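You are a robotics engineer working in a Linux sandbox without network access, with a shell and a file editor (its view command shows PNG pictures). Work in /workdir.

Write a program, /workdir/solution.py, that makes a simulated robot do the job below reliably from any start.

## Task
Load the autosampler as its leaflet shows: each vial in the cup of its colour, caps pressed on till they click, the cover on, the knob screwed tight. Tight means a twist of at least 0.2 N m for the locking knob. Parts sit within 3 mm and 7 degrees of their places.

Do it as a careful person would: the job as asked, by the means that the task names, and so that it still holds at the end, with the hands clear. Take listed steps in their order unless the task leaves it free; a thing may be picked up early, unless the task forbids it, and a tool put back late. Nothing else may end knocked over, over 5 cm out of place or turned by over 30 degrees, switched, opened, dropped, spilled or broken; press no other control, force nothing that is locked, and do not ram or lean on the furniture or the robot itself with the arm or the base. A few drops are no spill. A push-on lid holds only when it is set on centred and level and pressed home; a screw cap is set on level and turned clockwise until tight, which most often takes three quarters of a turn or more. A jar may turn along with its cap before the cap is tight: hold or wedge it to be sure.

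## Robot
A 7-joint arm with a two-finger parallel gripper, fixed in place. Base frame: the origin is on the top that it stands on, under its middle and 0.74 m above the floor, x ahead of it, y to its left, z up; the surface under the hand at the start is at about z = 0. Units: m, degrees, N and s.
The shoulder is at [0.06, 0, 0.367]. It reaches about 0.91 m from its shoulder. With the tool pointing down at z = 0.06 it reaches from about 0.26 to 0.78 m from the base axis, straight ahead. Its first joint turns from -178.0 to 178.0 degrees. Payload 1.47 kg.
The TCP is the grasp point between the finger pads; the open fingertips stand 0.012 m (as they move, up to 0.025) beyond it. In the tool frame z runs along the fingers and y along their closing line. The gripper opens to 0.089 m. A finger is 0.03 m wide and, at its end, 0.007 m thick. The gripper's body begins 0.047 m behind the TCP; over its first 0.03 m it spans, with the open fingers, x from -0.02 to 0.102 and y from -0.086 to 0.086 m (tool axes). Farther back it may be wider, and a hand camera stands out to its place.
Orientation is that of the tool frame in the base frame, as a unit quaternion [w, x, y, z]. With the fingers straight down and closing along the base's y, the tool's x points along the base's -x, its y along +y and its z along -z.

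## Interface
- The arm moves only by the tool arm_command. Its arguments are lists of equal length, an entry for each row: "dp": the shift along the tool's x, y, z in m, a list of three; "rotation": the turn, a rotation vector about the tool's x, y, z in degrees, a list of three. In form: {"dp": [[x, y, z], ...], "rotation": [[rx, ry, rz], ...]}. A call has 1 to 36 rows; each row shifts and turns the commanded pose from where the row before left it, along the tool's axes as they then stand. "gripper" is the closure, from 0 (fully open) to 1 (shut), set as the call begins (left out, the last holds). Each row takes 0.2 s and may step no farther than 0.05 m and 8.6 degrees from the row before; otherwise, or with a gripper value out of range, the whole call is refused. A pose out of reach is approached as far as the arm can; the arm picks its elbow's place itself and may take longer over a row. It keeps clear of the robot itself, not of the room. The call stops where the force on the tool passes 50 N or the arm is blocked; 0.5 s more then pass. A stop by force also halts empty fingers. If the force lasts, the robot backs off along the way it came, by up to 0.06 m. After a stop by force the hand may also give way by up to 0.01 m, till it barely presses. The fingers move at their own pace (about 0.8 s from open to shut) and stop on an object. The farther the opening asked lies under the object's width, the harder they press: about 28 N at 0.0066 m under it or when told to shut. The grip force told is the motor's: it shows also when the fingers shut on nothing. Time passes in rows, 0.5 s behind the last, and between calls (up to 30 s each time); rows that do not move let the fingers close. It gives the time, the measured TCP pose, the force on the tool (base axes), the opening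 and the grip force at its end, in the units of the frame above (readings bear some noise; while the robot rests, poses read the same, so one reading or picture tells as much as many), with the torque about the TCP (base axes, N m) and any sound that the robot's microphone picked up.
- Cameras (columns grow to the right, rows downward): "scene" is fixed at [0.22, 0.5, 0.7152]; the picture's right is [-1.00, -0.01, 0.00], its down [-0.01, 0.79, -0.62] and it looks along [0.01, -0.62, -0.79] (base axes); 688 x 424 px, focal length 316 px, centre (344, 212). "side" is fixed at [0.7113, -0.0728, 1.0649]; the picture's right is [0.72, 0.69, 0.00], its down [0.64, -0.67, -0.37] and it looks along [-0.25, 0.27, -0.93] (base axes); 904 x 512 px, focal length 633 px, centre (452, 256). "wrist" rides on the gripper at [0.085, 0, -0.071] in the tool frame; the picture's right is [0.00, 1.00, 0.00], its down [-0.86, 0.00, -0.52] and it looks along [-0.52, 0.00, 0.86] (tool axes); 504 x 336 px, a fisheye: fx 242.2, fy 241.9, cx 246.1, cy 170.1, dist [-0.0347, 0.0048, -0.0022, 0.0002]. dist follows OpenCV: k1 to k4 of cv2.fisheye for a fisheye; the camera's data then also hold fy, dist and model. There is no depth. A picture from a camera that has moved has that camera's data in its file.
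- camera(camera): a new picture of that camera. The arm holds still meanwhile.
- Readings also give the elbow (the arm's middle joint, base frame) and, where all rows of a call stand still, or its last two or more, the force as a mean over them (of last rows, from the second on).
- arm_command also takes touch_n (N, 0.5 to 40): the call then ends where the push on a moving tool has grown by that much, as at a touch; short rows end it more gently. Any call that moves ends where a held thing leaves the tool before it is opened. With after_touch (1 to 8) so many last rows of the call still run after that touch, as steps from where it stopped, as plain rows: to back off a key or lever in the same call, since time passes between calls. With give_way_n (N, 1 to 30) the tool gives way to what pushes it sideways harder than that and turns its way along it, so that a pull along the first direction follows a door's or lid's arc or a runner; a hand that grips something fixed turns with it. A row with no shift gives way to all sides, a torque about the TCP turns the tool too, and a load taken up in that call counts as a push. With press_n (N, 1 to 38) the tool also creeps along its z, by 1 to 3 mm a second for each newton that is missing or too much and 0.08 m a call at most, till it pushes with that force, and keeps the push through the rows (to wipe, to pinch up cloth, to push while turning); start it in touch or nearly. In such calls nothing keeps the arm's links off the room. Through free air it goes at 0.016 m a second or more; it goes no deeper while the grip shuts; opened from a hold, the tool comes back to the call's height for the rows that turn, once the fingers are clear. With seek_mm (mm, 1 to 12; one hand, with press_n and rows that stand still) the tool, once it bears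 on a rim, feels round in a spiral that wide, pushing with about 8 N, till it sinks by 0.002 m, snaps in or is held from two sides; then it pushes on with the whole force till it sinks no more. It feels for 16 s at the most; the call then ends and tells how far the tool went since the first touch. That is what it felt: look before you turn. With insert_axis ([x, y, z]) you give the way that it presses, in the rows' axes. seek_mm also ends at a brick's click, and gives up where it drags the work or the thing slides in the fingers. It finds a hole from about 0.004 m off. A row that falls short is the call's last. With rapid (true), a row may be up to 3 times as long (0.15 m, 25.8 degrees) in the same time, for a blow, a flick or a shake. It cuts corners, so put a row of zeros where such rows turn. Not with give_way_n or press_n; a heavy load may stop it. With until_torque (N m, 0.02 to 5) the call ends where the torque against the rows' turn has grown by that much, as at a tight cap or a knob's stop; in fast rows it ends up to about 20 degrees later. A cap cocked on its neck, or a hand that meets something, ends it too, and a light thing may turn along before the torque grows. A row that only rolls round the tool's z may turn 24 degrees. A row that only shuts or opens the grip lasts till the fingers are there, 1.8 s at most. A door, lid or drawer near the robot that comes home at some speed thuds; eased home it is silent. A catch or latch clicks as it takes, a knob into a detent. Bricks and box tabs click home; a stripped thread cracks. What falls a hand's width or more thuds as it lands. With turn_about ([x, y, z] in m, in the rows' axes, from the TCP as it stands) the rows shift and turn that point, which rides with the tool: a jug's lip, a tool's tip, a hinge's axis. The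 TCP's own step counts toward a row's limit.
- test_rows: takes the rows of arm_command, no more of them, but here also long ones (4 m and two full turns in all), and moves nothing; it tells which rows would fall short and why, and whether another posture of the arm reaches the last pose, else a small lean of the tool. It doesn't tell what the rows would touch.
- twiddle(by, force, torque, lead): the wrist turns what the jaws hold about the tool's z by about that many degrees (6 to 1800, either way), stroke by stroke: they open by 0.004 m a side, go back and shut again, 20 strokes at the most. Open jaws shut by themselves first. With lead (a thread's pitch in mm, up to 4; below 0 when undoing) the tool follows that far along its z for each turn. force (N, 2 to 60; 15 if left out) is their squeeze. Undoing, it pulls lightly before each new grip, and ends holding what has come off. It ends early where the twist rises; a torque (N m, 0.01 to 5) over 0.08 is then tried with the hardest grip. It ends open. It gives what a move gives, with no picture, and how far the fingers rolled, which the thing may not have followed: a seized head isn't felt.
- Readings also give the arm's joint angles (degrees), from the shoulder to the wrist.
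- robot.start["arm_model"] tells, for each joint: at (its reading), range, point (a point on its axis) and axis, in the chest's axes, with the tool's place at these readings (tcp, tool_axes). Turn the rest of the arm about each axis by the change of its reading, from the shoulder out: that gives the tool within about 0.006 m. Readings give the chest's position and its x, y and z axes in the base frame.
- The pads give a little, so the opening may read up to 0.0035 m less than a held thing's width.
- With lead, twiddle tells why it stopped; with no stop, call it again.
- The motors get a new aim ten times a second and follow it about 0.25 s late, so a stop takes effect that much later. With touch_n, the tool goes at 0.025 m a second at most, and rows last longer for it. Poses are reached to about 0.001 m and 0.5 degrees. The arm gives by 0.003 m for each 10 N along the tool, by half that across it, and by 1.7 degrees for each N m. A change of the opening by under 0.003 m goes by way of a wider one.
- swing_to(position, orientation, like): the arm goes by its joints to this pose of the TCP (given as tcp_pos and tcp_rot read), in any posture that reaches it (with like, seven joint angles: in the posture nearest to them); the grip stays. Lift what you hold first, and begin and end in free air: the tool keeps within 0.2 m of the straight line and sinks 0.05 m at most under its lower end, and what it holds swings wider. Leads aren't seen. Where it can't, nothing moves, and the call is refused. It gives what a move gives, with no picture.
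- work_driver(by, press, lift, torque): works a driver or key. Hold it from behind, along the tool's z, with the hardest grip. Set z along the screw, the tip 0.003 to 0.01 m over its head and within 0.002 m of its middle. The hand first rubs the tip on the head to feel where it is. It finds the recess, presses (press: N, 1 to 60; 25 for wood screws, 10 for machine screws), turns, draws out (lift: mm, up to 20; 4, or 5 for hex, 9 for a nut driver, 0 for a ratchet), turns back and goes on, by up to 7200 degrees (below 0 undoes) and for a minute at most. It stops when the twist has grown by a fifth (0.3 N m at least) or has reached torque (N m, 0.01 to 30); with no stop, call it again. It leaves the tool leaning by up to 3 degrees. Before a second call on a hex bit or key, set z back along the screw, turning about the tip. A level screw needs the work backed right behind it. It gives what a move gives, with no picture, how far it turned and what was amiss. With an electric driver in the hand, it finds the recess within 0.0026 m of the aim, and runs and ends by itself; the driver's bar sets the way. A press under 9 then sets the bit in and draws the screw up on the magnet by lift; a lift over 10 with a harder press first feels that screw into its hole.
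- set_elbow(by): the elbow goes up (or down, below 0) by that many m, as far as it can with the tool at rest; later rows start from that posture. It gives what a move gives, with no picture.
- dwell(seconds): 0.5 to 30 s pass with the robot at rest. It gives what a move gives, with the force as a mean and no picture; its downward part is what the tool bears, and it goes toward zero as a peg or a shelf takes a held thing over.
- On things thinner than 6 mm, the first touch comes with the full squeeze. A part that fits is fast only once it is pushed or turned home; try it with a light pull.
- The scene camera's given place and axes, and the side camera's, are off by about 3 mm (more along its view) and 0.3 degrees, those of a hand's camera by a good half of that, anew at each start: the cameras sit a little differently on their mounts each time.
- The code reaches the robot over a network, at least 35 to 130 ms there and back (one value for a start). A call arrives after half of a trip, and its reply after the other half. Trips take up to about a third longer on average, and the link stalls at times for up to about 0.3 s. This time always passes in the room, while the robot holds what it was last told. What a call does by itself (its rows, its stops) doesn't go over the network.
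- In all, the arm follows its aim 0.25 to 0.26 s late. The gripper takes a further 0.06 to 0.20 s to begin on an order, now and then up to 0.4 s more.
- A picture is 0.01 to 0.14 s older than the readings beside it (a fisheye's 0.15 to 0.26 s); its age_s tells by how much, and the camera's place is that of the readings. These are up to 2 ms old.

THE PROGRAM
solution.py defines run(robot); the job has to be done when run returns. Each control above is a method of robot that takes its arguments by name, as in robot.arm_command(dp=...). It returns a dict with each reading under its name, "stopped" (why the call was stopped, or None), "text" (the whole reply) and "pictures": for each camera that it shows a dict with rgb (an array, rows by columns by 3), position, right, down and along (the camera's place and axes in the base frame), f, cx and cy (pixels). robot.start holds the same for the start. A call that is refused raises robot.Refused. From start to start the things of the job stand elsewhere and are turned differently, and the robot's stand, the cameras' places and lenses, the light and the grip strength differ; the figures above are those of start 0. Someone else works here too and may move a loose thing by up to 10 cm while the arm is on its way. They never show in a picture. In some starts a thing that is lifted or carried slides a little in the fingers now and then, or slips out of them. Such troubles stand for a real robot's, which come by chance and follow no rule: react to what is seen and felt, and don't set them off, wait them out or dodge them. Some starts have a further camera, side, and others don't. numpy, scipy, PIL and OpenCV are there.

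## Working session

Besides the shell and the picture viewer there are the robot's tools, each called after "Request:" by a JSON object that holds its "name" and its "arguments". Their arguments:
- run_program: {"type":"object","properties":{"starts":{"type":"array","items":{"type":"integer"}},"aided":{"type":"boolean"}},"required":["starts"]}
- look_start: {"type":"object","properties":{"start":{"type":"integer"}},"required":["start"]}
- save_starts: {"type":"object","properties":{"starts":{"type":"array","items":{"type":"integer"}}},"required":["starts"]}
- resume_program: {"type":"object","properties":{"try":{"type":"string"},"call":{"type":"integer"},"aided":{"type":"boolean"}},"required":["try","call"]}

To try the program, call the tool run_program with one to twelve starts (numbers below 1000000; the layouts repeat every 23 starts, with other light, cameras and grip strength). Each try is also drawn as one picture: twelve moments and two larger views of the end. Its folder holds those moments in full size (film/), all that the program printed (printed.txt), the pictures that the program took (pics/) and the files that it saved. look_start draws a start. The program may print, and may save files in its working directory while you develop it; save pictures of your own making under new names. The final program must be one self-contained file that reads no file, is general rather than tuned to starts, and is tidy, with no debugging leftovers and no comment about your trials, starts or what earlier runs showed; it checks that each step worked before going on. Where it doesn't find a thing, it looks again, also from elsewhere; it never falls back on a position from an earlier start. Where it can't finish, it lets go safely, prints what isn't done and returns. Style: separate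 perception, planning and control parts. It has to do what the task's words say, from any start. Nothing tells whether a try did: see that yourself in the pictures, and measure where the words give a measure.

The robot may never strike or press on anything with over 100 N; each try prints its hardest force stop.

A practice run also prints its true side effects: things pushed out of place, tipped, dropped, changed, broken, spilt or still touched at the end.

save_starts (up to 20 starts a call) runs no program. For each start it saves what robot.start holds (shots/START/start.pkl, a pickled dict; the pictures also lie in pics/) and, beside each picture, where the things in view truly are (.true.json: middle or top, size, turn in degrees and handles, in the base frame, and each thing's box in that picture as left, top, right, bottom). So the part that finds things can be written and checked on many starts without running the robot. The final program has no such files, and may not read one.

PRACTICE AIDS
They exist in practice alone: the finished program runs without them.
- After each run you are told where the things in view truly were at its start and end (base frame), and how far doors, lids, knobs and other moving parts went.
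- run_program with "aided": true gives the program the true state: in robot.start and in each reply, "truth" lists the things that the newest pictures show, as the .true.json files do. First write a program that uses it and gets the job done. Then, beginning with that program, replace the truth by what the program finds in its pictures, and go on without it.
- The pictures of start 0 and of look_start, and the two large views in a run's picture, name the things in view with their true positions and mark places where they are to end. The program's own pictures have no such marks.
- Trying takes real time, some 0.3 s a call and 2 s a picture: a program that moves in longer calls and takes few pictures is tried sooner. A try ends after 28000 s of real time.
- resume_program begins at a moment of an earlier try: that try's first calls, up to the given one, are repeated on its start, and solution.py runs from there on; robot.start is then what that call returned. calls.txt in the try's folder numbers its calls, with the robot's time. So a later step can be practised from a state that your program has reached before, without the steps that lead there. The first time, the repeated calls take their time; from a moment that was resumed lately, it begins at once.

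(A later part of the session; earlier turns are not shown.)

```bash
cd /workdir && cat build.sh && wc -l dev/p*.py && cat dev/p0*.py dev/p1*.py dev/p2*.py
```

```text
#!/bin/sh
# build.sh            -> final program;  build.sh dev [experiment] -> with the development log
cd /workdir
if [ "$1" = dev ]; then cat dev/p[0-9]_*.py dev/hook.py $2 > solution.py; else cat dev/p[0-9]_*.py | grep -v '^ *note(' > solution.py; fi
python3 -m py_compile solution.py && wc -l solution.py
  113 dev/p0_head.py
  132 dev/p1_dims.py
  322 dev/p2_view.py
  333 dev/p3_parts.py
  403 dev/p4_plan.py
  120 dev/p5_ctrl.py
  397 dev/p6_job.py
 1820 total
"""Load the autosampler as its leaflet shows.

Order of work: carousel onto the drive, each vial into the cup of its colour,
caps pressed on, cover on, knob screwed tight.

Sections: geometry, dimensions, perception, planning, control, the job.
Lengths are in metres, angles in degrees and poses are 4x4 matrices.
"""
import colorsys
import contextlib
import functools
import itertools
from collections import Counter
from dataclasses import dataclass, replace

import cv2
import numpy as np
from scipy.spatial.transform import Rotation

# =============================================================================
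# Geometry
# =============================================================================

UP = np.array([0.0, 0.0, 1.0])


def frame(position=(0, 0, 0), rotation=None):
    pose = np.eye(4)
    pose[:3, 3] = position
    if rotation is not None:
        pose[:3, :3] = rotation
    return pose


def turn(x=0.0, y=0.0, z=0.0):
    """Rotation matrix of a rotation vector in degrees."""
    return Rotation.from_rotvec([x, y, z], degrees=True).as_matrix()


def twist(vector):
    """Pose from a shift and a rotation vector."""
    return frame(vector[:3], turn(*vector[3:]))


def inverse(pose):
    return frame(-pose[:3, :3].T @ pose[:3, 3], pose[:3, :3].T)


def apply(pose, points):
    return np.asarray(points, float) @ pose[:3, :3].T + pose[:3, 3]


def shifted(pose, shift):
    return frame(pose[:3, 3] + shift, pose[:3, :3])


def unit(vectors):
    vectors = np.asarray(vectors, float)
    return vectors / (np.linalg.norm(vectors, axis=-1, keepdims=True) + 1e-12)


def wrap(angle):
    return (angle + 180.0) % 360.0 - 180.0


def bearing(vector):
    return float(np.degrees(np.arctan2(vector[1], vector[0])))


def heading(angle):
    return np.array([np.cos(np.radians(angle)), np.sin(np.radians(angle)), 0.0])


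def angle_between(a, b):
    return float(np.degrees(np.arccos(np.clip(unit(a) @ unit(b), -1.0, 1.0))))


def rotation_between(a, b):
    """Rotation vector, in the axes of pose a, that turns a into b."""
    return Rotation.from_matrix(a[:3, :3].T @ b[:3, :3]).as_rotvec(degrees=True)


def between(a, b, share):
    """The pose that lies this share of the way from a to b."""
    return frame(a[:3, 3] + share * (b - a)[:3, 3], a[:3, :3] @ turn(*share * rotation_between(a, b)))


def level_distance(a, b):
    return float(np.hypot(a[0] - b[0], a[1] - b[1]))


def box_distance(points, low, high):
    beyond = np.maximum(np.array(low) - points, points - np.array(high))
    return np.linalg.norm(np.maximum(beyond, 0.0), axis=-1) + np.minimum(beyond.max(-1), 0.0)


def solid_distance(points, solid):
    x, y, radius, bottom, top = solid
    outward = np.hypot(points[..., 0] - x, points[..., 1] - y) - radius
    beyond = np.maximum(bottom - points[..., 2], points[..., 2] - top)
    return np.hypot(np.maximum(outward, 0), np.maximum(beyond, 0)) + np.minimum(np.maximum(outward, beyond), 0)


def grid(*axes):
    """All combinations of the given coordinates, one point to a row."""
    return np.stack(np.meshgrid(*axes, indexing="ij"), -1).reshape(-1, len(axes))


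def spread(reach, step):
    count = int(np.ceil(reach / step))
    return np.arange(-count, count + 1) * step


# =============================================================================
# Dimensions
# =============================================================================

@dataclass(frozen=True, eq=False)
class Shape:
    """A part built of upright cylinders, in a frame at the middle of its foot.

    solids: (x, y, radius, bottom, top)
    rings: (x, y, radius, height) of the circles that show as edges
    lines: straight edges, each a pair of points
    skin: (radius, height, facing up) of the circles on which its colour is read
    boxes: pairs of opposite corners, for a fixture that is not round
    """
    solids: tuple
    rings: tuple
    lines: tuple = ()
    skin: tuple = ()
    boxes: tuple = ()

    @property
    def radius(self):
        return max(solid[2] for solid in self.solids)

    @property
    def height(self):
        return max((solid[4] for solid in self.solids), default=0.0)


def rectangle(x0, x1, y0, y1, z):
    corners = [(x0, y0, z), (x1, y0, z), (x1, y1, z), (x0, y1, z)]
    return tuple(zip(corners, corners[1:] + corners[:1]))


# The station's frame lies on the bench under the spindle: x runs along the
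# tray, y toward the leaflet, and the index pin stands on the -y side.
TRAY = (-0.350, 0.350, -0.200, 0.120)
TRAY_FLOOR, TRAY_LIP, TRAY_LIP_WIDTH = 0.006, 0.010, 0.004
BENCH = (-0.62, 0.62, -0.47, 0.30)
HOUSING_HALF, HOUSING_TOP = 0.085, 0.042
PLATTER_TOP, SPINDLE_TOP = 0.048, 0.144
PIN_Y, PIN_TOP = -0.032, 0.060
LEAFLET_X, LEAFLET_FOOT, LEAFLET_LEAN, LEAFLET_LENGTH = (-0.25, 0.18), 0.15, 28.0, 0.32
WALL_Y = 0.34

CUP_PLACES = [0.060 * heading(45.0 * k - 90.0) for k in range(8)]
CUP_COLOURS = ("white", "brown", "yellow", "green", "purple", "orange", "teal", "brown")
CAP_COLOURS = ("white", "red", "blue", "blue", "blue", "blue", "blue", "red")
HUES = {"red": 1, "brown": 19, "orange": 20, "yellow": 43, "green": 126, "teal": 181, "blue": 222, "purple": 264}
CUP_FLOOR, CUP_TOP = 0.008, 0.028
HUB_TOP = 0.066
CENTRE_MARK = 0.0042  # radius of the septum in a cap's top and of the hole in the knob's foot

DRIVE = Shape(
    solids=((0, 0, 0.006, PLATTER_TOP, 0.094), (0, 0, 0.004, 0.094, SPINDLE_TOP - 0.001),
            (0, PIN_Y, 0.0027, PLATTER_TOP, PIN_TOP)),
    rings=((0, 0, 0.0491, PLATTER_TOP), (0, PIN_Y, 0.0028, PIN_TOP), (0, -0.079, 0.0036, 0.0436)))
STATION = Shape(
    solids=(), rings=((0, 0, 0.0495, PLATTER_TOP),),
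    lines=rectangle(*TRAY, TRAY_FLOOR) + rectangle(-0.083, 0.083, -0.083, 0.083, HOUSING_TOP))
CAROUSEL = Shape(
    solids=((0, 0, 0.0167, CUP_FLOOR, HUB_TOP), (0, 0, 0.078, 0.0, CUP_FLOOR))
    + tuple((x, y, 0.0152, CUP_FLOOR, CUP_TOP) for x, y, _ in CUP_PLACES),
    rings=((0, 0, 0.0167, 0.0656), (0, 0, 0.004, 0.0662), (0, 0, 0.0781, 0.0078))
    + tuple((x, y, r, z) for x, y, _ in CUP_PLACES for r, z in ((0.0152, 0.0279), (0.0111, 0.0275))))
COVER = Shape(
    solids=((0, 0, 0.0208, 0.004, 0.018), (0, 0, 0.078, 0.0, 0.003)),
    rings=((0, 0, 0.0208, 0.0173), (0, 0, 0.0209, 0.0043), (0, 0, 0.0039, 0.0183), (0, 0, 0.0784, 0.0028)))
VIAL = Shape(
    solids=((0, 0, 0.0111, 0.0, 0.0405), (0, 0, 0.0088, 0.0405, 0.052)),
    rings=((0, 0, 0.0111, 0.0078), (0, 0, 0.0112, 0.040), (0, 0, 0.0089, 0.0513), (0, 0, 0.0112, 0.001)),
    skin=tuple((0.0111, z, False) for z in (0.012, 0.020, 0.028, 0.036)))
VIAL_NECK = ((0.0085, 0.047, False), (0.007, 0.052, True))
CUP_SKIN = ((0.0152, 0.019, False), (0.0132, CUP_TOP, True))
CAP = Shape(
    solids=((0, 0, 0.0118, 0.0, 0.012),),
    rings=((0, 0, 0.0117, 0.00065), (0, 0, 0.0117, 0.01135), (0, 0, CENTRE_MARK, 0.012)),
    skin=((0.0118, 0.006, False), (0.008, 0.012, True)))
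KNOB = Shape(
    solids=((0, 0, 0.0147, 0.0, 0.020),),
    rings=((0, 0, 0.0146, 0.00055), (0, 0, 0.0146, 0.01945)),
    skin=((0.0147, 0.010, False), (0.008, 0.020, True)))
HOUSING = Shape(solids=((0, 0, 0.050, HOUSING_TOP, PLATTER_TOP),), rings=(),
                boxes=(((-HOUSING_HALF, -HOUSING_HALF, 0.0), (HOUSING_HALF, HOUSING_HALF, HOUSING_TOP)),))
STAND = Shape(solids=((0, 0, 0.115, 0.0, 0.065), (0.06, 0, 0.06, 0.1, 0.5), (-0.11, 0.17, 0.03, 0.1, 1.0)),
              rings=(), boxes=(((-0.14, -0.13, 0.065), (0.14, 0.21, 0.10)),))

SHAPES = {"carousel": CAROUSEL, "cover": COVER, "vial": VIAL, "cap": CAP, "knob": KNOB}
KIT = ([("carousel", ""), ("cover", ""), ("knob", "orange")]
       + [("vial", colour) for colour in CUP_COLOURS] + [("cap", colour) for colour in CAP_COLOURS])

# Heights over the bench of each part's foot: where it meets its counterpart, and when it is home.
ENTRY = {"carousel": SPINDLE_TOP, "vial": 0.076, "cap": 0.108, "cover": SPINDLE_TOP, "knob": SPINDLE_TOP}
HOME = {"carousel": PLATTER_TOP, "vial": 0.056, "cap": 0.100, "cover": 0.114, "knob": 0.132}
KNOB_PITCH = 0.00125

# Where each part is gripped: its width there, and the fingertips' height over its foot.
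GRIP_WIDTH = {"carousel": 0.0323, "vial": 0.0223, "cap": 0.0235, "cover": 0.0405, "knob": 0.0294}
LOWEST_GRIP = 0.002
GRIP_HEIGHT = {"carousel": 0.0335, "vial": 0.025, "cap": LOWEST_GRIP, "cover": 0.007, "knob": 0.004}
# The hubs of the carousel and the cover are held steadily only across these directions.
HUB_FLATS = np.arange(22.5, 360.0, 45.0)

# The hand, in the tool frame.
CAMERA_MOUNT = frame([0.085, 0.0, -0.071],
                     np.array([[0.0, 1.0, 0.0], [-0.8554, 0.0, -0.518], [-0.518, 0.0, 0.8554]]).T)
FULL_GAP = 0.089
PAD_HALF_WIDTH = 0.016


def fingertip(gap):
    """How far the fingertips stand beyond the TCP at this opening."""
    return float(np.sqrt(0.055 ** 2 - (gap / 2 - 0.009) ** 2)) - 0.0299


def hand_boxes(gap):
    """The hand as boxes, each a pair of opposite corners."""
    tip, half = fingertip(gap), gap / 2
    finger = [(PAD_HALF_WIDTH, 0.007, tip - 0.022, tip), (PAD_HALF_WIDTH, 0.013, tip - 0.042, tip - 0.021),
              (0.019, 0.020, tip - 0.053, tip - 0.039), (0.019, 0.040, -0.095, tip - 0.053)]
    boxes = []
    for width, thickness, back, front in finger:
        boxes.append([(-width, half, back), (width, half + thickness, front)])
        boxes.append([(-width, -half - thickness, back), (width, -half, front)])
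    boxes += [[(-0.021, -0.052, -0.080), (0.032, 0.052, -0.047)],
              [(-0.039, -0.052, -0.170), (0.039, 0.052, -0.080)],
              [(-0.061, -0.030, -0.125), (-0.030, 0.030, -0.075)],
              [(0.035, -0.008, -0.130), (0.085, 0.008, -0.085)],
              [(0.070, -0.018, -0.105), (0.113, 0.018, -0.060)]]
    return np.array(boxes)


# =============================================================================
# Perception: pictures and outline fitting
# =============================================================================

def sample(image, pixels):
    """Interpolated values of an image at an array of pixel positions."""
    flat = np.asarray(pixels, np.float32).reshape(-1, 2)
    rows = len(flat) // 1024 + 1
    padded = np.zeros((rows * 1024, 2), np.float32)
    padded[:len(flat)] = flat
    values = cv2.remap(image, padded.reshape(rows, 1024, 2), None, cv2.INTER_LINEAR)
    return values.reshape(rows * 1024, -1)[:len(flat)].reshape(np.shape(pixels)[:-1] + image.shape[2:])


def behind_boxes(points, eye, boxes):
    """Whether the line of sight from the eye to each point crosses a box."""
    way = (points - eye)[:, None, :] + 1e-9
    a, b = (boxes[:, 0] - eye) / way, (boxes[:, 1] - eye) / way
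    enter, leave = np.minimum(a, b).max(-1), np.maximum(a, b).min(-1)
    return ((enter < leave) & (enter > 0) & (enter < 1)).any(-1)


def behind_solids(points, eye, solids, margin):
    """Whether the line of sight from each point to the eye crosses a cylinder."""
    if not len(solids):
        return np.zeros(len(points), bool)
    solids = np.asarray(solids, float)
    way = (eye - points)[:, None, :] + 1e-9
    a = (solids[:, 3] - margin - points[:, None, 2]) / way[..., 2]
    b = (solids[:, 4] + margin - points[:, None, 2]) / way[..., 2]
    enter, leave = np.maximum(np.minimum(a, b), 0.0), np.minimum(np.maximum(a, b), 1.0)
    offset = points[:, None, :2] - solids[:, :2]
    nearest = np.clip(-(offset * way[..., :2]).sum(-1) / (way[..., :2] ** 2).sum(-1), enter, leave)
    miss = np.linalg.norm(offset + nearest[..., None] * way[..., :2], axis=-1)
    return ((enter < leave) & (miss < solids[:, 2] + margin)).any(-1)


class View:
    """One picture with its camera. A wrist picture also knows the hand in it."""

    def __init__(self, picture, gap=None, mount_error=np.eye(4)):
        axes = np.array([picture["right"], picture["down"], picture["along"]], float).T
        self.given = frame(picture["position"], Rotation.from_matrix(axes).as_matrix())
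        self.pose = self.given @ mount_error
        self.focal = np.array([picture["f"], picture.get("fy", picture["f"])], float)
        self.centre = np.array([picture["cx"], picture["cy"]], float)
        self.lens = np.array(picture["dist"], float) if picture.get("model") == "fisheye" else None
        self.rgb = np.asarray(picture["rgb"], np.float32)
        self.gap = gap

    @property
    def eye(self):
        return self.pose[:3, 3]

    @property
    def tool(self):
        return self.given @ inverse(CAMERA_MOUNT)

    def _distort(self, angle):
        return 1.0 + np.polyval(np.append(self.lens[::-1], 0.0), angle ** 2)

    def project(self, points, pose=None):
        local = apply(inverse(self.pose if pose is None else pose), points)
        if self.lens is None:
            return local[..., :2] / np.maximum(local[..., 2:], 1e-3) * self.focal + self.centre
        radial = np.hypot(local[..., 0], local[..., 1]) + 1e-12
        angle = np.minimum(np.arctan2(radial, local[..., 2]), 1.5)
        return local[..., :2] * (angle * self._distort(angle) / radial)[..., None] * self.focal + self.centre

    def rays(self, pixels):
        flat = (np.asarray(pixels, float) - self.centre) / self.focal
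        radial = np.linalg.norm(flat, axis=-1, keepdims=True) + 1e-12
        if self.lens is None:
            angle = np.arctan(radial)
        else:
            angle = radial
            for _ in range(5):
                angle = radial / self._distort(angle)
        return np.concatenate([flat / radial * np.sin(angle), np.cos(angle)], -1) @ self.pose[:3, :3].T

    def on_plane(self, pixels, height):
        """Where the pixels' rays meet a level plane; far away if they point upward."""
        rays = self.rays(pixels)
        return self.eye + rays * (height - self.eye[2]) / np.minimum(rays[..., 2:], -1e-3)

    def pixel_size(self, point):
        return float(np.linalg.norm(point - self.eye) / self.focal[0])

    def in_frame(self, pixels):
        rows, columns = self.rgb.shape[:2]
        inside = ((pixels > 3) & (pixels < (columns - 4, rows - 4))).all(-1)
        if self.lens is not None:
            inside &= np.linalg.norm(pixels - (columns / 2, rows / 2), axis=-1) < 0.475 * columns
        return inside

    def sees(self, points, margin=0.002):
        """Whether points are in the frame and not behind the hand, grown by the margin."""
        seen = self.in_frame(self.project(points))
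        if self.gap is not None:
            to_tool = inverse(self.tool)
            boxes = hand_boxes(self.gap)[:9] + np.array([-margin, margin])[:, None]
            seen &= ~behind_boxes(apply(to_tool, points), apply(to_tool, self.eye), boxes)
        return seen

    def white(self):
        """The colour of the light, from the pale and nearly grey pixels."""
        colours = self.rgb[::4, ::4].reshape(-1, 3)
        brightness = colours.mean(1)
        grey = colours[np.ptp(colours, axis=1) <= np.maximum(0.3 * brightness, 8.0)]
        return np.median(grey[grey.mean(1) >= np.percentile(grey.mean(1), 80)], 0) + 1.0

    def gradients(self):
        smooth = cv2.GaussianBlur(self.rgb, (0, 0), 0.6)
        return [cv2.Scharr(smooth, -1, dx, 1 - dx) / 32.0 for dx in (1, 0)]

    def edge_field(self):
        """Edge direction as a doubled-angle vector, of length 1 on any clear edge."""
        gx, gy = self.gradients
        xx, yy, xy = (gx * gx).sum(-1), (gy * gy).sum(-1), (gx * gy).sum(-1)
        floor = max(8.0 * float(np.percentile((xx + yy)[self.rgb.sum(-1) > 60], 35)), 6.0)
        return np.dstack([xx - yy, 2 * xy]) / (xx + yy + floor)[..., None]

    def clutter(self):
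        """How much edge of all directions lies round each pixel: high at small things, low along lines."""
        length = cv2.GaussianBlur(np.linalg.norm(self.edge_field, axis=-1), (0, 0), 6.0)
        return length - np.linalg.norm(cv2.GaussianBlur(self.edge_field, (0, 0), 6.0), axis=-1)


def contour(shape, eye, spacing):
    """Points and tangents of the edges that a shape shows to an eye in its frame."""
    points, tangents = [], []
    for x, y, radius, z in shape.rings:
        angles = np.linspace(0, 2 * np.pi, int(np.clip(6.3 * radius / spacing, 10, 90)), endpoint=False)
        outward = np.stack([np.cos(angles), np.sin(angles), 0 * angles], -1)
        points.append((x, y, z) + radius * outward)
        tangents.append(np.cross(UP, outward))
    lines = list(shape.lines)
    for x, y, radius, bottom, top in shape.solids:
        distance = level_distance(eye, (x, y))
        if distance > 1.5 * radius and top - bottom > 0.009:
            for side in (-1, 1):
                angle = bearing(eye[:2] - (x, y)) + side * np.degrees(np.arccos(radius / distance))
                foot = (x, y, 0.0) + radius * heading(angle)
                lines.append((foot + bottom * UP, foot + top * UP))
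    for start, end in np.array(lines, float).reshape(-1, 2, 3):
        seen_length = np.linalg.norm(np.cross(end - start, unit(eye - start)))
        count = int(min(seen_length / spacing, 40))
        points.append(start + ((np.arange(count) + 0.5) / max(count, 1))[:, None] * (end - start))
        tangents.append(np.tile(unit(end - start), (count, 1)))
    points, tangents = np.concatenate(points), np.concatenate(tangents)
    shown = ~behind_solids(points, eye, shape.solids, -0.0008)
    return points[shown], tangents[shown]


def unobstructed(view, points, others, held=False):
    """Which points show in a view, given the other (shape, pose) pairs around."""
    shown = view.sees(points, -0.002 if held else 0.002)
    for shape, pose in others:
        local, eye = apply(inverse(pose), points), apply(inverse(pose), view.eye)
        shown &= ~behind_solids(local, eye, shape.solids, 0.001)
        if shape.boxes:
            shown &= ~behind_boxes(local, eye, np.array(shape.boxes))
    return shown


def outline(shape, pose, view, others=(), held=False):
    """The visible edge points of a shape, their normals in the picture, and the visible share."""
    spacing = 2.5 * view.pixel_size(apply(pose, shape.height / 2 * UP))
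    points, tangents = contour(shape, apply(inverse(pose), view.eye), spacing)
    shown = unobstructed(view, apply(pose, points), others, held)
    points, tangents = points[shown], tangents[shown]
    along = unit(view.project(apply(pose, points + 1e-4 * tangents)) - view.project(apply(pose, points)))
    return points, along[:, ::-1] * (1, -1), float(shown.mean())


def edge_agreement(view, pixels, normals):
    """How well the picture's edges follow an outline: 1 for a full match, 0 for none."""
    doubled = np.stack([normals[:, 0] ** 2 - normals[:, 1] ** 2, 2 * normals[:, 0] * normals[:, 1]], -1)
    return (sample(view.edge_field, pixels) * doubled).sum(-1).mean(-1)


def match(shape, pose, views, shifts=np.zeros((1, 3)), others=(), held=False):
    """Edge agreement of a shape for each shift, averaged over the views that show it."""
    total, weights = np.zeros(len(shifts)), 0.0
    for view in views:
        points, normals, share = outline(shape, pose, view, others, held)
        if share > (0.12 if held else 0.3) and len(points) > 8:
            probes = view.project(apply(pose, points) + 0.001 * np.eye(4, 3, -1)[:, None])
            pixels = probes[0] + np.tensordot(shifts / 0.001, probes[1:] - probes[0], 1)
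            weight = share * np.sqrt(len(points))
            total += weight * edge_agreement(view, pixels, normals)
            weights += weight
    return total / max(weights, 1e-9)


def nearest_edges(view, pixels, normals, reach):
    """Offset to the best edge along each normal, in pixels, and a weight for it."""
    steps = spread(reach + 0.5, 0.25)
    probes = pixels[:, None] + steps[:, None] * normals[:, None]
    gx, gy = (sample(image, probes) for image in view.gradients)
    nx, ny = normals[:, None, :1], normals[:, None, 1:]
    across = np.linalg.norm(gx * nx + gy * ny, axis=-1)
    along = np.linalg.norm(gx * ny - gy * nx, axis=-1)
    before, middle, after = across[:, :-4], across[:, 2:-2], across[:, 4:]
    peaks = (middle >= before) & (middle >= after) & (middle > 1.5 * along[:, 2:-2])
    merit = peaks * np.sqrt(middle) * np.exp(-(steps[2:-2] / reach) ** 2)
    at = np.arange(len(pixels)), merit.argmax(1)
    bend = np.minimum(before[at] - 2 * middle[at] + after[at], -1e-6)
    offset = steps[2:-2][at[1]] + np.clip(0.25 * (before[at] - after[at]) / bend, -0.5, 0.5)
    return offset, peaks[at] * middle[at] / (middle[at] + 6.0)


@dataclass
class Unknown:
    """A shape whose pose is sought. Each row of play is a twist by which it may be off."""
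    shape: Shape
    pose: np.ndarray
    play: np.ndarray
    others: tuple = ()
    held: bool = False


def play(x=0.0, y=0.0, z=0.0, roll=0.0, pitch=0.0, yaw=0.0):
    rows = np.diag([x, y, z, roll, pitch, yaw])
    return rows[rows.any(1)]


MOUNT_PLAY = play(0.002, 0.002, 0.002, 0.2, 0.2, 0.2)


def fit(unknowns, views, mount_play=play(), reaches=(3.0, 2.0, 1.5, 1.2)):
    """Move the unknowns, and the camera on its mount, until the outlines lie on the edges."""
    starts, cameras = [u.pose for u in unknowns], [view.pose for view in views]
    plays = [u.play for u in unknowns] + [mount_play]
    cuts = np.cumsum([len(rows) for rows in plays])

    def moves(values):
        return [twist(part @ rows) for part, rows in zip(np.split(values, cuts[:-1]), plays)]

    def misses(values, pairs):
        *own, mount = moves(values)
        return np.concatenate([
            ((views[v].project(apply(starts[k] @ own[k], points), cameras[v] @ mount) - edges) * normals).sum(1)
            for k, v, points, normals, edges, _ in pairs])

    values = np.zeros(cuts[-1])
    for reach in reaches:
        pairs = []
        for (k, unknown), (v, view) in itertools.product(enumerate(unknowns), enumerate(views)):
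            points, normals, _ = outline(unknown.shape, unknown.pose, view, unknown.others, unknown.held)
            if len(points) > 5:
                pixels = view.project(apply(unknown.pose, points))
                offsets, weights = nearest_edges(view, pixels, normals, reach)
                pairs.append((k, v, points, normals, pixels + offsets[:, None] * normals, weights))
        if not pairs:
            return
        miss, strength = misses(values, pairs), np.concatenate([pair[-1] for pair in pairs])
        slopes = np.stack([misses(values + 0.01 * row, pairs) - miss for row in np.eye(len(values))], 1) / 0.01
        step = np.zeros_like(values)
        for _ in range(5):
            weights = strength / (1 + ((miss + slopes @ step) / (0.35 * reach)) ** 2)
            weighted = slopes.T * weights
            step = -np.linalg.solve(weighted @ slopes + np.eye(len(values)), weighted @ miss + values)
        values = values + step
        *own, mount = moves(values)
        for unknown, start, move in zip(unknowns, starts, own):
            unknown.pose = start @ move
        for view, camera in zip(views, cameras):
            view.pose = camera @ mount


def refine(shape, pose, views, rows, others=(), held=False):
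    unknown = Unknown(shape, pose, rows, others, held)
    fit([unknown], views)
    return unknown.pose


def slide(shape, pose, views, reach, others=()):
    """The level shift of a shape, within reach, that matches the views best."""
    step = max(1.2 * min(view.pixel_size(pose[:3, 3]) for view in views), reach / 20)
    shifts = grid(spread(reach, step), spread(reach, step), [0.0])
    scores = match(shape, pose, views, shifts, others)
    return shifted(pose, shifts[scores.argmax()]), float(scores.max())


def rough_station(views):
    """Where the dark tray with its white housing best explains the pictures."""
    cell, half = 0.008, 55
    xs, ys = np.arange(-0.7, 1.45, cell), np.arange(-1.3, 1.3, cell)
    points = grid(xs, ys, [0.02])
    evidence = np.zeros(len(points), np.float32)
    for view in views:
        seen = view.sees(points)
        colours = sample(cv2.GaussianBlur(view.rgb, (0, 0), 1.0), view.project(points[seen])) + 5.0
        brightness = colours.mean(1)
        light = brightness > np.percentile(brightness, 75)
        balanced = colours / np.median(colours[light] / brightness[light, None], 0)
        grey = np.exp(-(np.ptp(balanced, axis=1) / brightness / 0.2) ** 2)
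        evidence[seen] += grey * np.tanh(3.0 * np.log(brightness / (0.55 * np.median(brightness[light]))))
    evidence = evidence.reshape(len(xs), len(ys))
    offsets = grid(spread(half * cell, cell), spread(half * cell, cell), [0.0])
    distance = np.hypot(points[:, 0], points[:, 1]).reshape(evidence.shape)
    best = (-np.inf, None)
    for yaw in np.arange(0.0, 360.0, 3.0):
        x, y, _ = (offsets @ turn(z=yaw)).T
        beyond = np.maximum.reduce([TRAY[0] - x, x - TRAY[1], TRAY[2] - y, y - TRAY[3]])
        template = np.where(beyond < 0, -1.0, (beyond < 0.05) * 1.0)
        template[np.maximum(abs(x), abs(y)) < HOUSING_HALF] = 3.0
        side = int(np.sqrt(len(template)))
        scores = cv2.filter2D(evidence, -1, template.reshape(side, side).astype(np.float32),
                              borderType=cv2.BORDER_CONSTANT)
        scores[(distance < 0.25) | (distance > 0.9)] = -np.inf
        i, j = np.unravel_index(scores.argmax(), scores.shape)
        if scores[i, j] > best[0]:
            best = (scores[i, j], frame([xs[i], ys[j], 0.0], turn(z=yaw)))
    return best[1]
```

```bash
cd /workdir && cat dev/p3*.py
```

```text
# =============================================================================
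# Perception: finding the parts
# =============================================================================

FAIR_MATCH, CLOSE_MATCH, GOOD_MATCH, SURE_MATCH = 0.30, 0.38, 0.50, 0.80


@dataclass(eq=False)
class Part:
    kind: str
    pose: np.ndarray
    score: float = 1.0
    colour: str = ""

    def __str__(self):
        return f"{self.colour} {self.kind}".strip()

    @property
    def shape(self):
        return SHAPES[self.kind]

    @property
    def label(self):
        return self.kind, self.colour

    @property
    def middle(self):
        return apply(self.pose, self.shape.height / 2 * UP)

    @property
    def lean(self):
        """0 if it stands, 90 if it lies on its side, 180 if it is upside down."""
        return 90.0 * round(angle_between(self.pose[:3, 2], UP) / 90.0)

    def distance_to(self, points):
        local = apply(inverse(self.pose), points)
        return np.min([solid_distance(local, solid) for solid in self.shape.solids], 0)

    def apart_from(self, others):
        return all(min(other.distance_to(self.middle), self.distance_to(other.middle)) > 0.004 for other in others)


def solids_of(parts, near=None):
    """(shape, pose) pairs of the parts, or of those that are close to a point."""
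    return [(part.shape, part.pose) for part in parts if near is None or part.distance_to(near) < 0.1]


def fixtures(station):
    return [(HOUSING, station), (DRIVE, station), (STAND, np.eye(4))]


def floor_under(station, points, parts=()):
    """Height of what a thing stands on: the bench, the tray, the housing, or the plate of one of the parts."""
    x, y, _ = apply(inverse(station), points).T
    on_tray = (x > TRAY[0]) & (x < TRAY[1]) & (y > TRAY[2]) & (y < TRAY[3])
    floor = np.select([np.maximum(abs(x), abs(y)) < HOUSING_HALF, on_tray], [HOUSING_TOP, TRAY_FLOOR], 0.0)
    for part in parts:
        if not part.colour:
            _, _, radius, _, top = part.shape.solids[1]
            over = np.linalg.norm((points - part.middle)[..., :2], axis=-1) < radius
            floor = np.where(over, part.pose[2, 3] + top, floor)
    return floor


def on_floor(station, point, parts=()):
    return np.array([point[0], point[1], float(floor_under(station, point, parts))])


def resting(shape, spot, lean=0.0, yaw=0.0):
    """Pose of a shape over a spot on the floor; on its side, its top points toward yaw."""
    rise = shape.radius if lean == 90.0 else shape.height / 2
    return frame(spot + rise * UP, turn(z=yaw) @ turn(y=lean)) @ frame(-shape.height / 2 * UP)


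def floor_play(part, reach=0.002):
    """The ways in which a part can move while it rests on the floor."""
    to_part = part.pose[:3, :3].T
    rows = [np.r_[to_part @ (reach * way), 0, 0, 0] for way in np.eye(3)[:2]]
    if part.lean == 90.0 or part.kind == "carousel":
        rows.append(np.r_[0, 0, 0, to_part @ (5.0 * UP)])
    return np.array(rows)


def nearest_views(views, point, count=5):
    showing = [view for view in views if view.sees(point[None])[0]]
    return sorted(showing, key=lambda view: view.pixel_size(point))[:count]


def skin_colour(skin, pose, views, others=()):
    """Hue, saturation and brightness of the points of a skin that face the cameras."""
    outward = np.array([heading(angle) for angle in range(0, 360, 15)])
    points = apply(pose, np.concatenate([radius * outward + z * UP for radius, z, _ in skin]))
    normals = np.concatenate([np.tile(UP, (24, 1)) if up else outward for _, _, up in skin]) @ pose[:3, :3].T
    colours = [np.zeros((0, 3))]
    for view in nearest_views(views, points.mean(0)):
        shown = ((unit(view.eye - points) * normals).sum(1) > 0.35) & unobstructed(view, points, others)
        colours.append(sample(view.rgb, view.project(points[shown])) / view.white)
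    colours = np.concatenate(colours)
    if not len(colours):
        return np.nan, np.nan, np.nan
    hue, saturation, brightness = colorsys.rgb_to_hsv(*np.median(colours, 0) + 1e-3)
    return 360.0 * hue, saturation, brightness


def looks(colour, reading):
    """Whether a reading of skin_colour goes with a colour's name."""
    hue, saturation, brightness = reading
    if colour == "white":
        return saturation < 0.25 and brightness > 0.3
    return saturation >= 0.25 and abs(wrap(hue - HUES[colour])) < (12.0 if HUES[colour] < 60 else 25.0)


def colour_of(part, views, others):
    """The name of a small part's colour, or None if the kit has no such part."""
    reading = skin_colour(part.shape.skin, part.pose, views, others)
    names = {colour for kind, colour in KIT if kind == part.kind and looks(colour, reading)}
    if names >= {"brown", "orange"}:
        return "brown" if skin_colour(VIAL_NECK, part.pose, views, others)[1] > 0.22 else "orange"
    return min(names, key=lambda name: abs(wrap(reading[0] - HUES.get(name, 0))), default=None)


def turned_to_white(carousel, views, others=()):
    """The carousel's pose turned by whole cups so that their colours agree, and how many do."""
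    readings = [skin_colour(CUP_SKIN, carousel @ frame(place), views, others) for place in CUP_PLACES]
    counts = [sum(looks(colour, readings[(k + first) % 8]) for k, colour in enumerate(CUP_COLOURS))
              for first in range(8)]
    return carousel @ frame(rotation=turn(z=45.0 * np.argmax(counts))), max(counts)


class Search:
    """Looks for parts on the floor round a point, in a set of views."""
    CELL = 0.004

    def __init__(self, views, station, known, middle, reach):
        self.views, self.station, self.known = views, station, list(known)
        steps = spread(reach, self.CELL)
        self.points = middle * (1, 1, 0) + grid(steps, steps, [0.0])
        self.points[:, 2] = floor_under(station, self.points, known)
        self.clutter = self._clutter().reshape(len(steps), -1)

    def _clutter(self):
        x, y, _ = apply(inverse(self.station), self.points).T
        free = (x > BENCH[0]) & (x < BENCH[1]) & (y > BENCH[2]) & (y < BENCH[3])
        free &= (y < LEAFLET_FOOT) | (x < LEAFLET_X[0]) | (x > LEAFLET_X[1])
        probes, total, weights = self.points + 0.012 * UP, np.zeros(len(free)), np.zeros(len(free))
        for view in self.views:
            distance = np.linalg.norm(probes - view.eye, axis=1)
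            near = np.flatnonzero(free & (distance < 0.55))
            near = near[unobstructed(view, probes[near], fixtures(self.station) + solids_of(self.known))]
            total[near] += sample(view.clutter, view.project(probes[near])) / distance[near] ** 3
            weights[near] += 1.0 / distance[near] ** 3
        return total / np.maximum(weights, 1e-9)

    def _spots(self, values, least, spacing):
        """The peaks of a map, from the highest down, beside the known parts."""
        left = np.flatnonzero(values > least)
        left = left[np.argsort(-values.flat[left])]
        for part in self.known:
            left = left[part.distance_to(self.points[left] + 0.02 * UP * (not part.colour)) > 0.006]
        while len(left):
            spot = self.points[left[0]]
            left = left[np.linalg.norm((self.points[left] - spot)[:, :2], axis=1) > spacing]
            yield spot

    def _others(self, spot):
        return fixtures(self.station) + solids_of(self.known, spot)

    def try_at(self, kind, spot, lean=0.0, yaws=(0.0,), reach=0.012):
        """The best fit of a part that rests near a spot."""
        shape, views = SHAPES[kind], nearest_views(self.views, spot + 0.012 * UP)
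        if not views:
            return Part(kind, frame(spot), 0.0)
        pose, score = max((slide(shape, resting(shape, spot, lean, yaw), views, reach, self._others(spot))
                           for yaw in yaws), key=lambda found: found[1])
        part = Part(kind, pose, score)
        found = on_floor(self.station, part.middle, self.known)
        if abs(found[2] - spot[2]) > 0.001 and reach > 0.008:
            return self.try_at(kind, found, lean, yaws, 0.008)
        return part

    def _polish(self, part):
        views, others = nearest_views(self.views, part.middle), self._others(part.middle)
        part.pose = refine(part.shape, part.pose, views, floor_play(part), others)
        part.score = float(match(part.shape, part.pose, views, others=others)[0])
        if part.kind == "carousel":
            part.pose, agreeing = turned_to_white(part.pose, views, others)
            part.score *= agreeing >= 5
        return part

    def _accept(self, fits, wanted, least):
        """Take the best fits that are wanted and leave each other room."""
        fits, likely = sorted(fits, key=lambda fitted: -fitted.score), list(self.known)
        for part in fits:
            if part.score > FAIR_MATCH and part.apart_from(likely):
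                likely.append(part)
        for part in fits:
            if part.score > least and part.apart_from(self.known):
                if part.shape.skin:
                    others = solids_of([other for other in likely if part.apart_from([other])], part.middle)
                    part.colour = colour_of(part, self.views, fixtures(self.station) + others)
                if part.label in wanted:
                    wanted.remove(part.label)
                    self.known.append(part)

    def _fits(self, kind, spots, *pose_range):
        fits = (self.try_at(kind, spot, *pose_range) for spot in spots)
        return [self._polish(part) for part in fits if part.score > 0.2]

    def _smoothed(self, width):
        return cv2.GaussianBlur(self.clutter, (0, 0), width / self.CELL)

    def find(self, labels, least, sure=SURE_MATCH):
        """The parts with these (kind, colour) labels that show. Unless a match is sure, lying poses are tried too."""
        wanted, before, fits = list(labels), len(self.known), []
        if ("carousel", "") in wanted:
            spots = itertools.islice(self._spots(self._smoothed(0.03), 0.1, 0.04), 4)
            self._accept(self._fits("carousel", spots, 0.0, np.arange(0.0, 45.0, 7.5), 0.03), wanted, 0.2)
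        if ("cover", "") in wanted:
            spots = self._spots(self.clutter, 0.2, 0.016)
            self._accept(self._fits("cover", spots, 0.0, [bearing(self.station[:3, 0])]), wanted, FAIR_MATCH)
        for kind in {kind for kind, colour in wanted if colour}:
            fits += self._fits(kind, self._spots(self.clutter, 0.32, 0.016))
        self._accept(fits, wanted, sure)
        for kind in {kind for kind, colour in wanted if colour}:
            spots = itertools.islice(self._spots(self._smoothed(SHAPES[kind].height / 4), 0.15, 0.025), 12)
            fits += self._fits(kind, spots, 90.0, np.arange(0.0, 360.0, 20.0), 0.02)
        self._accept(fits, wanted, least)
        return self.known[before:]


def locate_station(rough, views):
    """The station's pose from wrist views round the spindle, which also tell how the camera sits."""
    turned = (rough @ frame(rotation=turn(z=yaw)) for yaw in spread(3.0, 1.5))
    station = max((slide(STATION, pose, views[:1], 0.016) for pose in turned), key=lambda found: found[1])[0]
    station = refine(STATION, station, views[:1], play(0.003, 0.003, yaw=1.5))
    drive = Unknown(DRIVE, station, play(0.003, 0.003, yaw=0.3))
    fit([drive], views, MOUNT_PLAY, reaches=(4.0, 3.0, 3.0, 2.0, 1.5, 1.2, 1.2))
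    return drive.pose, float(match(DRIVE, drive.pose, views)[0])


def calibrate(station, parts, views):
    """Refine the station, the parts and the camera's mount together; gives the station."""
    firm = [part for part in parts if part.kind != "vial" and part.score > 0.4]
    unknowns = [Unknown(DRIVE, station, play(0.002, 0.002, yaw=0.3))]
    unknowns += [Unknown(part.shape, part.pose, floor_play(part), fixtures(station)) for part in firm]
    fit(unknowns, views, MOUNT_PLAY, reaches=(2.0, 1.5, 1.2))
    for part, unknown in zip(firm, unknowns[1:]):
        part.pose = unknown.pose
    return unknowns[0].pose


def refit(part, pose, views, others, reach):
    """The part, fitted near a pose at the same height."""
    seen = replace(part, pose=slide(part.shape, pose, views, reach, others)[0])
    seen.pose = refine(part.shape, seen.pose, views, floor_play(seen), others)
    seen.score = float(match(part.shape, seen.pose, views, others=others)[0])
    return seen


def centre_mark(part, view):
    """How clearly a ring shows in the middle of the end that faces the camera."""
    z = part.shape.height * (apply(inverse(part.pose), view.eye)[2] > 0)
    return float(match(Shape((), ((0, 0, CENTRE_MARK, z),)), part.pose, [view])[0])


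def right_way_round(part, view, others):
    """The part as it was fitted, or end over end if the view tells so."""
    other = replace(part, pose=part.pose @ frame(part.shape.height * UP, turn(x=180.0)))
    if part.kind == "vial":
        other = refit(other, other.pose, [view], others, 0.004)
        return other if part.lean == 90.0 and other.score > part.score + 0.05 else part
    facing = unit(view.eye - part.middle) @ part.pose[:3, 2]
    top_shows = (centre_mark(part, view) > 0.65) == (part.kind == "cap")
    return other if abs(facing) > 0.35 and top_shows != (facing > 0) else part


def confirm(part, view, others, reach=0.005):
    """The part, fitted anew, if the view shows it near where it was; else None."""
    seen = refit(part, part.pose, [view], others, reach)
    if not part.colour:
        return seen if seen.score > FAIR_MATCH else None
    seen = right_way_round(seen, view, others)
    side_shows = 25.0 < angle_between(view.eye - seen.middle, seen.pose[:3, 2]) < 155.0
    colour = colour_of(seen, [view], others) if side_shows or part.kind != "vial" else None
    return seen if seen.score > CLOSE_MATCH and colour in (None, part.colour) else None


def check_held(part, view, others):
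    """The pose in the tool frame of a part that the fingers have just closed on, and its match.

    The pads centre it. A small part is better placed by the earlier look from above, unless it has moved.
    """
    held = inverse(view.tool) @ part.pose
    held[1, 3] -= apply(inverse(view.tool), part.middle)[1]
    pose = refine(part.shape, view.tool @ held, [view], floor_play(part, 0.001), others, True)
    score = float(match(part.shape, pose, [view], others=others, held=True)[0])
    if not part.colour or part.lean == 90.0:
        return inverse(view.tool) @ pose, score
    if level_distance(pose[:3, 3], (view.tool @ held)[:3, 3]) > 0.002:
        held = inverse(view.tool) @ pose
    return held @ frame(rotation=turn(z=bearing(held[1, :3]) - 90.0)), score


def measure_held(part, held, view, others):
    """The pose in the tool frame of a held part: as before, unless the view tells that it has slid."""
    tool = view.tool
    shifts = grid(spread(0.006, 0.0006), [0.0], spread(0.012, 0.0006))
    doubt = 4.0 * np.linalg.norm(shifts, axis=1)
    best = (-np.inf, held)
    for pitch in spread(24.0, 4.0):
        turned = frame(rotation=turn(y=pitch)) @ held
        scores = match(part.shape, tool @ turned, [view], shifts @ tool[:3, :3].T, others, True)
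        scores -= doubt + 0.003 * abs(pitch)
        if scores.max() > best[0]:
            best = (scores.max(), shifted(turned, shifts[scores.argmax()]))
    to_part = best[1][:3, :3].T
    rows = [np.r_[to_part @ shift, 0, 0, 0] for shift in np.diag([0.001, 0.0003, 0.001])]
    rows.append(np.r_[0, 0, 0, to_part @ (0.0, 1.5, 0.0)])
    if part.kind == "carousel":
        rows.append(np.r_[0, 0, 0, 2.0 * UP])
    pose = refine(part.shape, tool @ best[1], [view], np.array(rows), others, True)
    now, before = (match(part.shape, own, [view], others=others, held=True)[0] for own in (pose, tool @ held))
    note("held", part, held, inverse(tool) @ pose, now)
    note("  before", round(before, 2))
    return inverse(tool) @ pose if now > before + 0.15 else held


def seen_shift(part, before, after):
    """How far a held part's middle has gone across the line of sight; along it, one picture tells little."""
    start, end = (apply(held, part.shape.height / 2 * UP) for held in (before, after))
    return float(np.linalg.norm(np.cross(end - start, unit(start - CAMERA_MOUNT[:3, 3]))))
```

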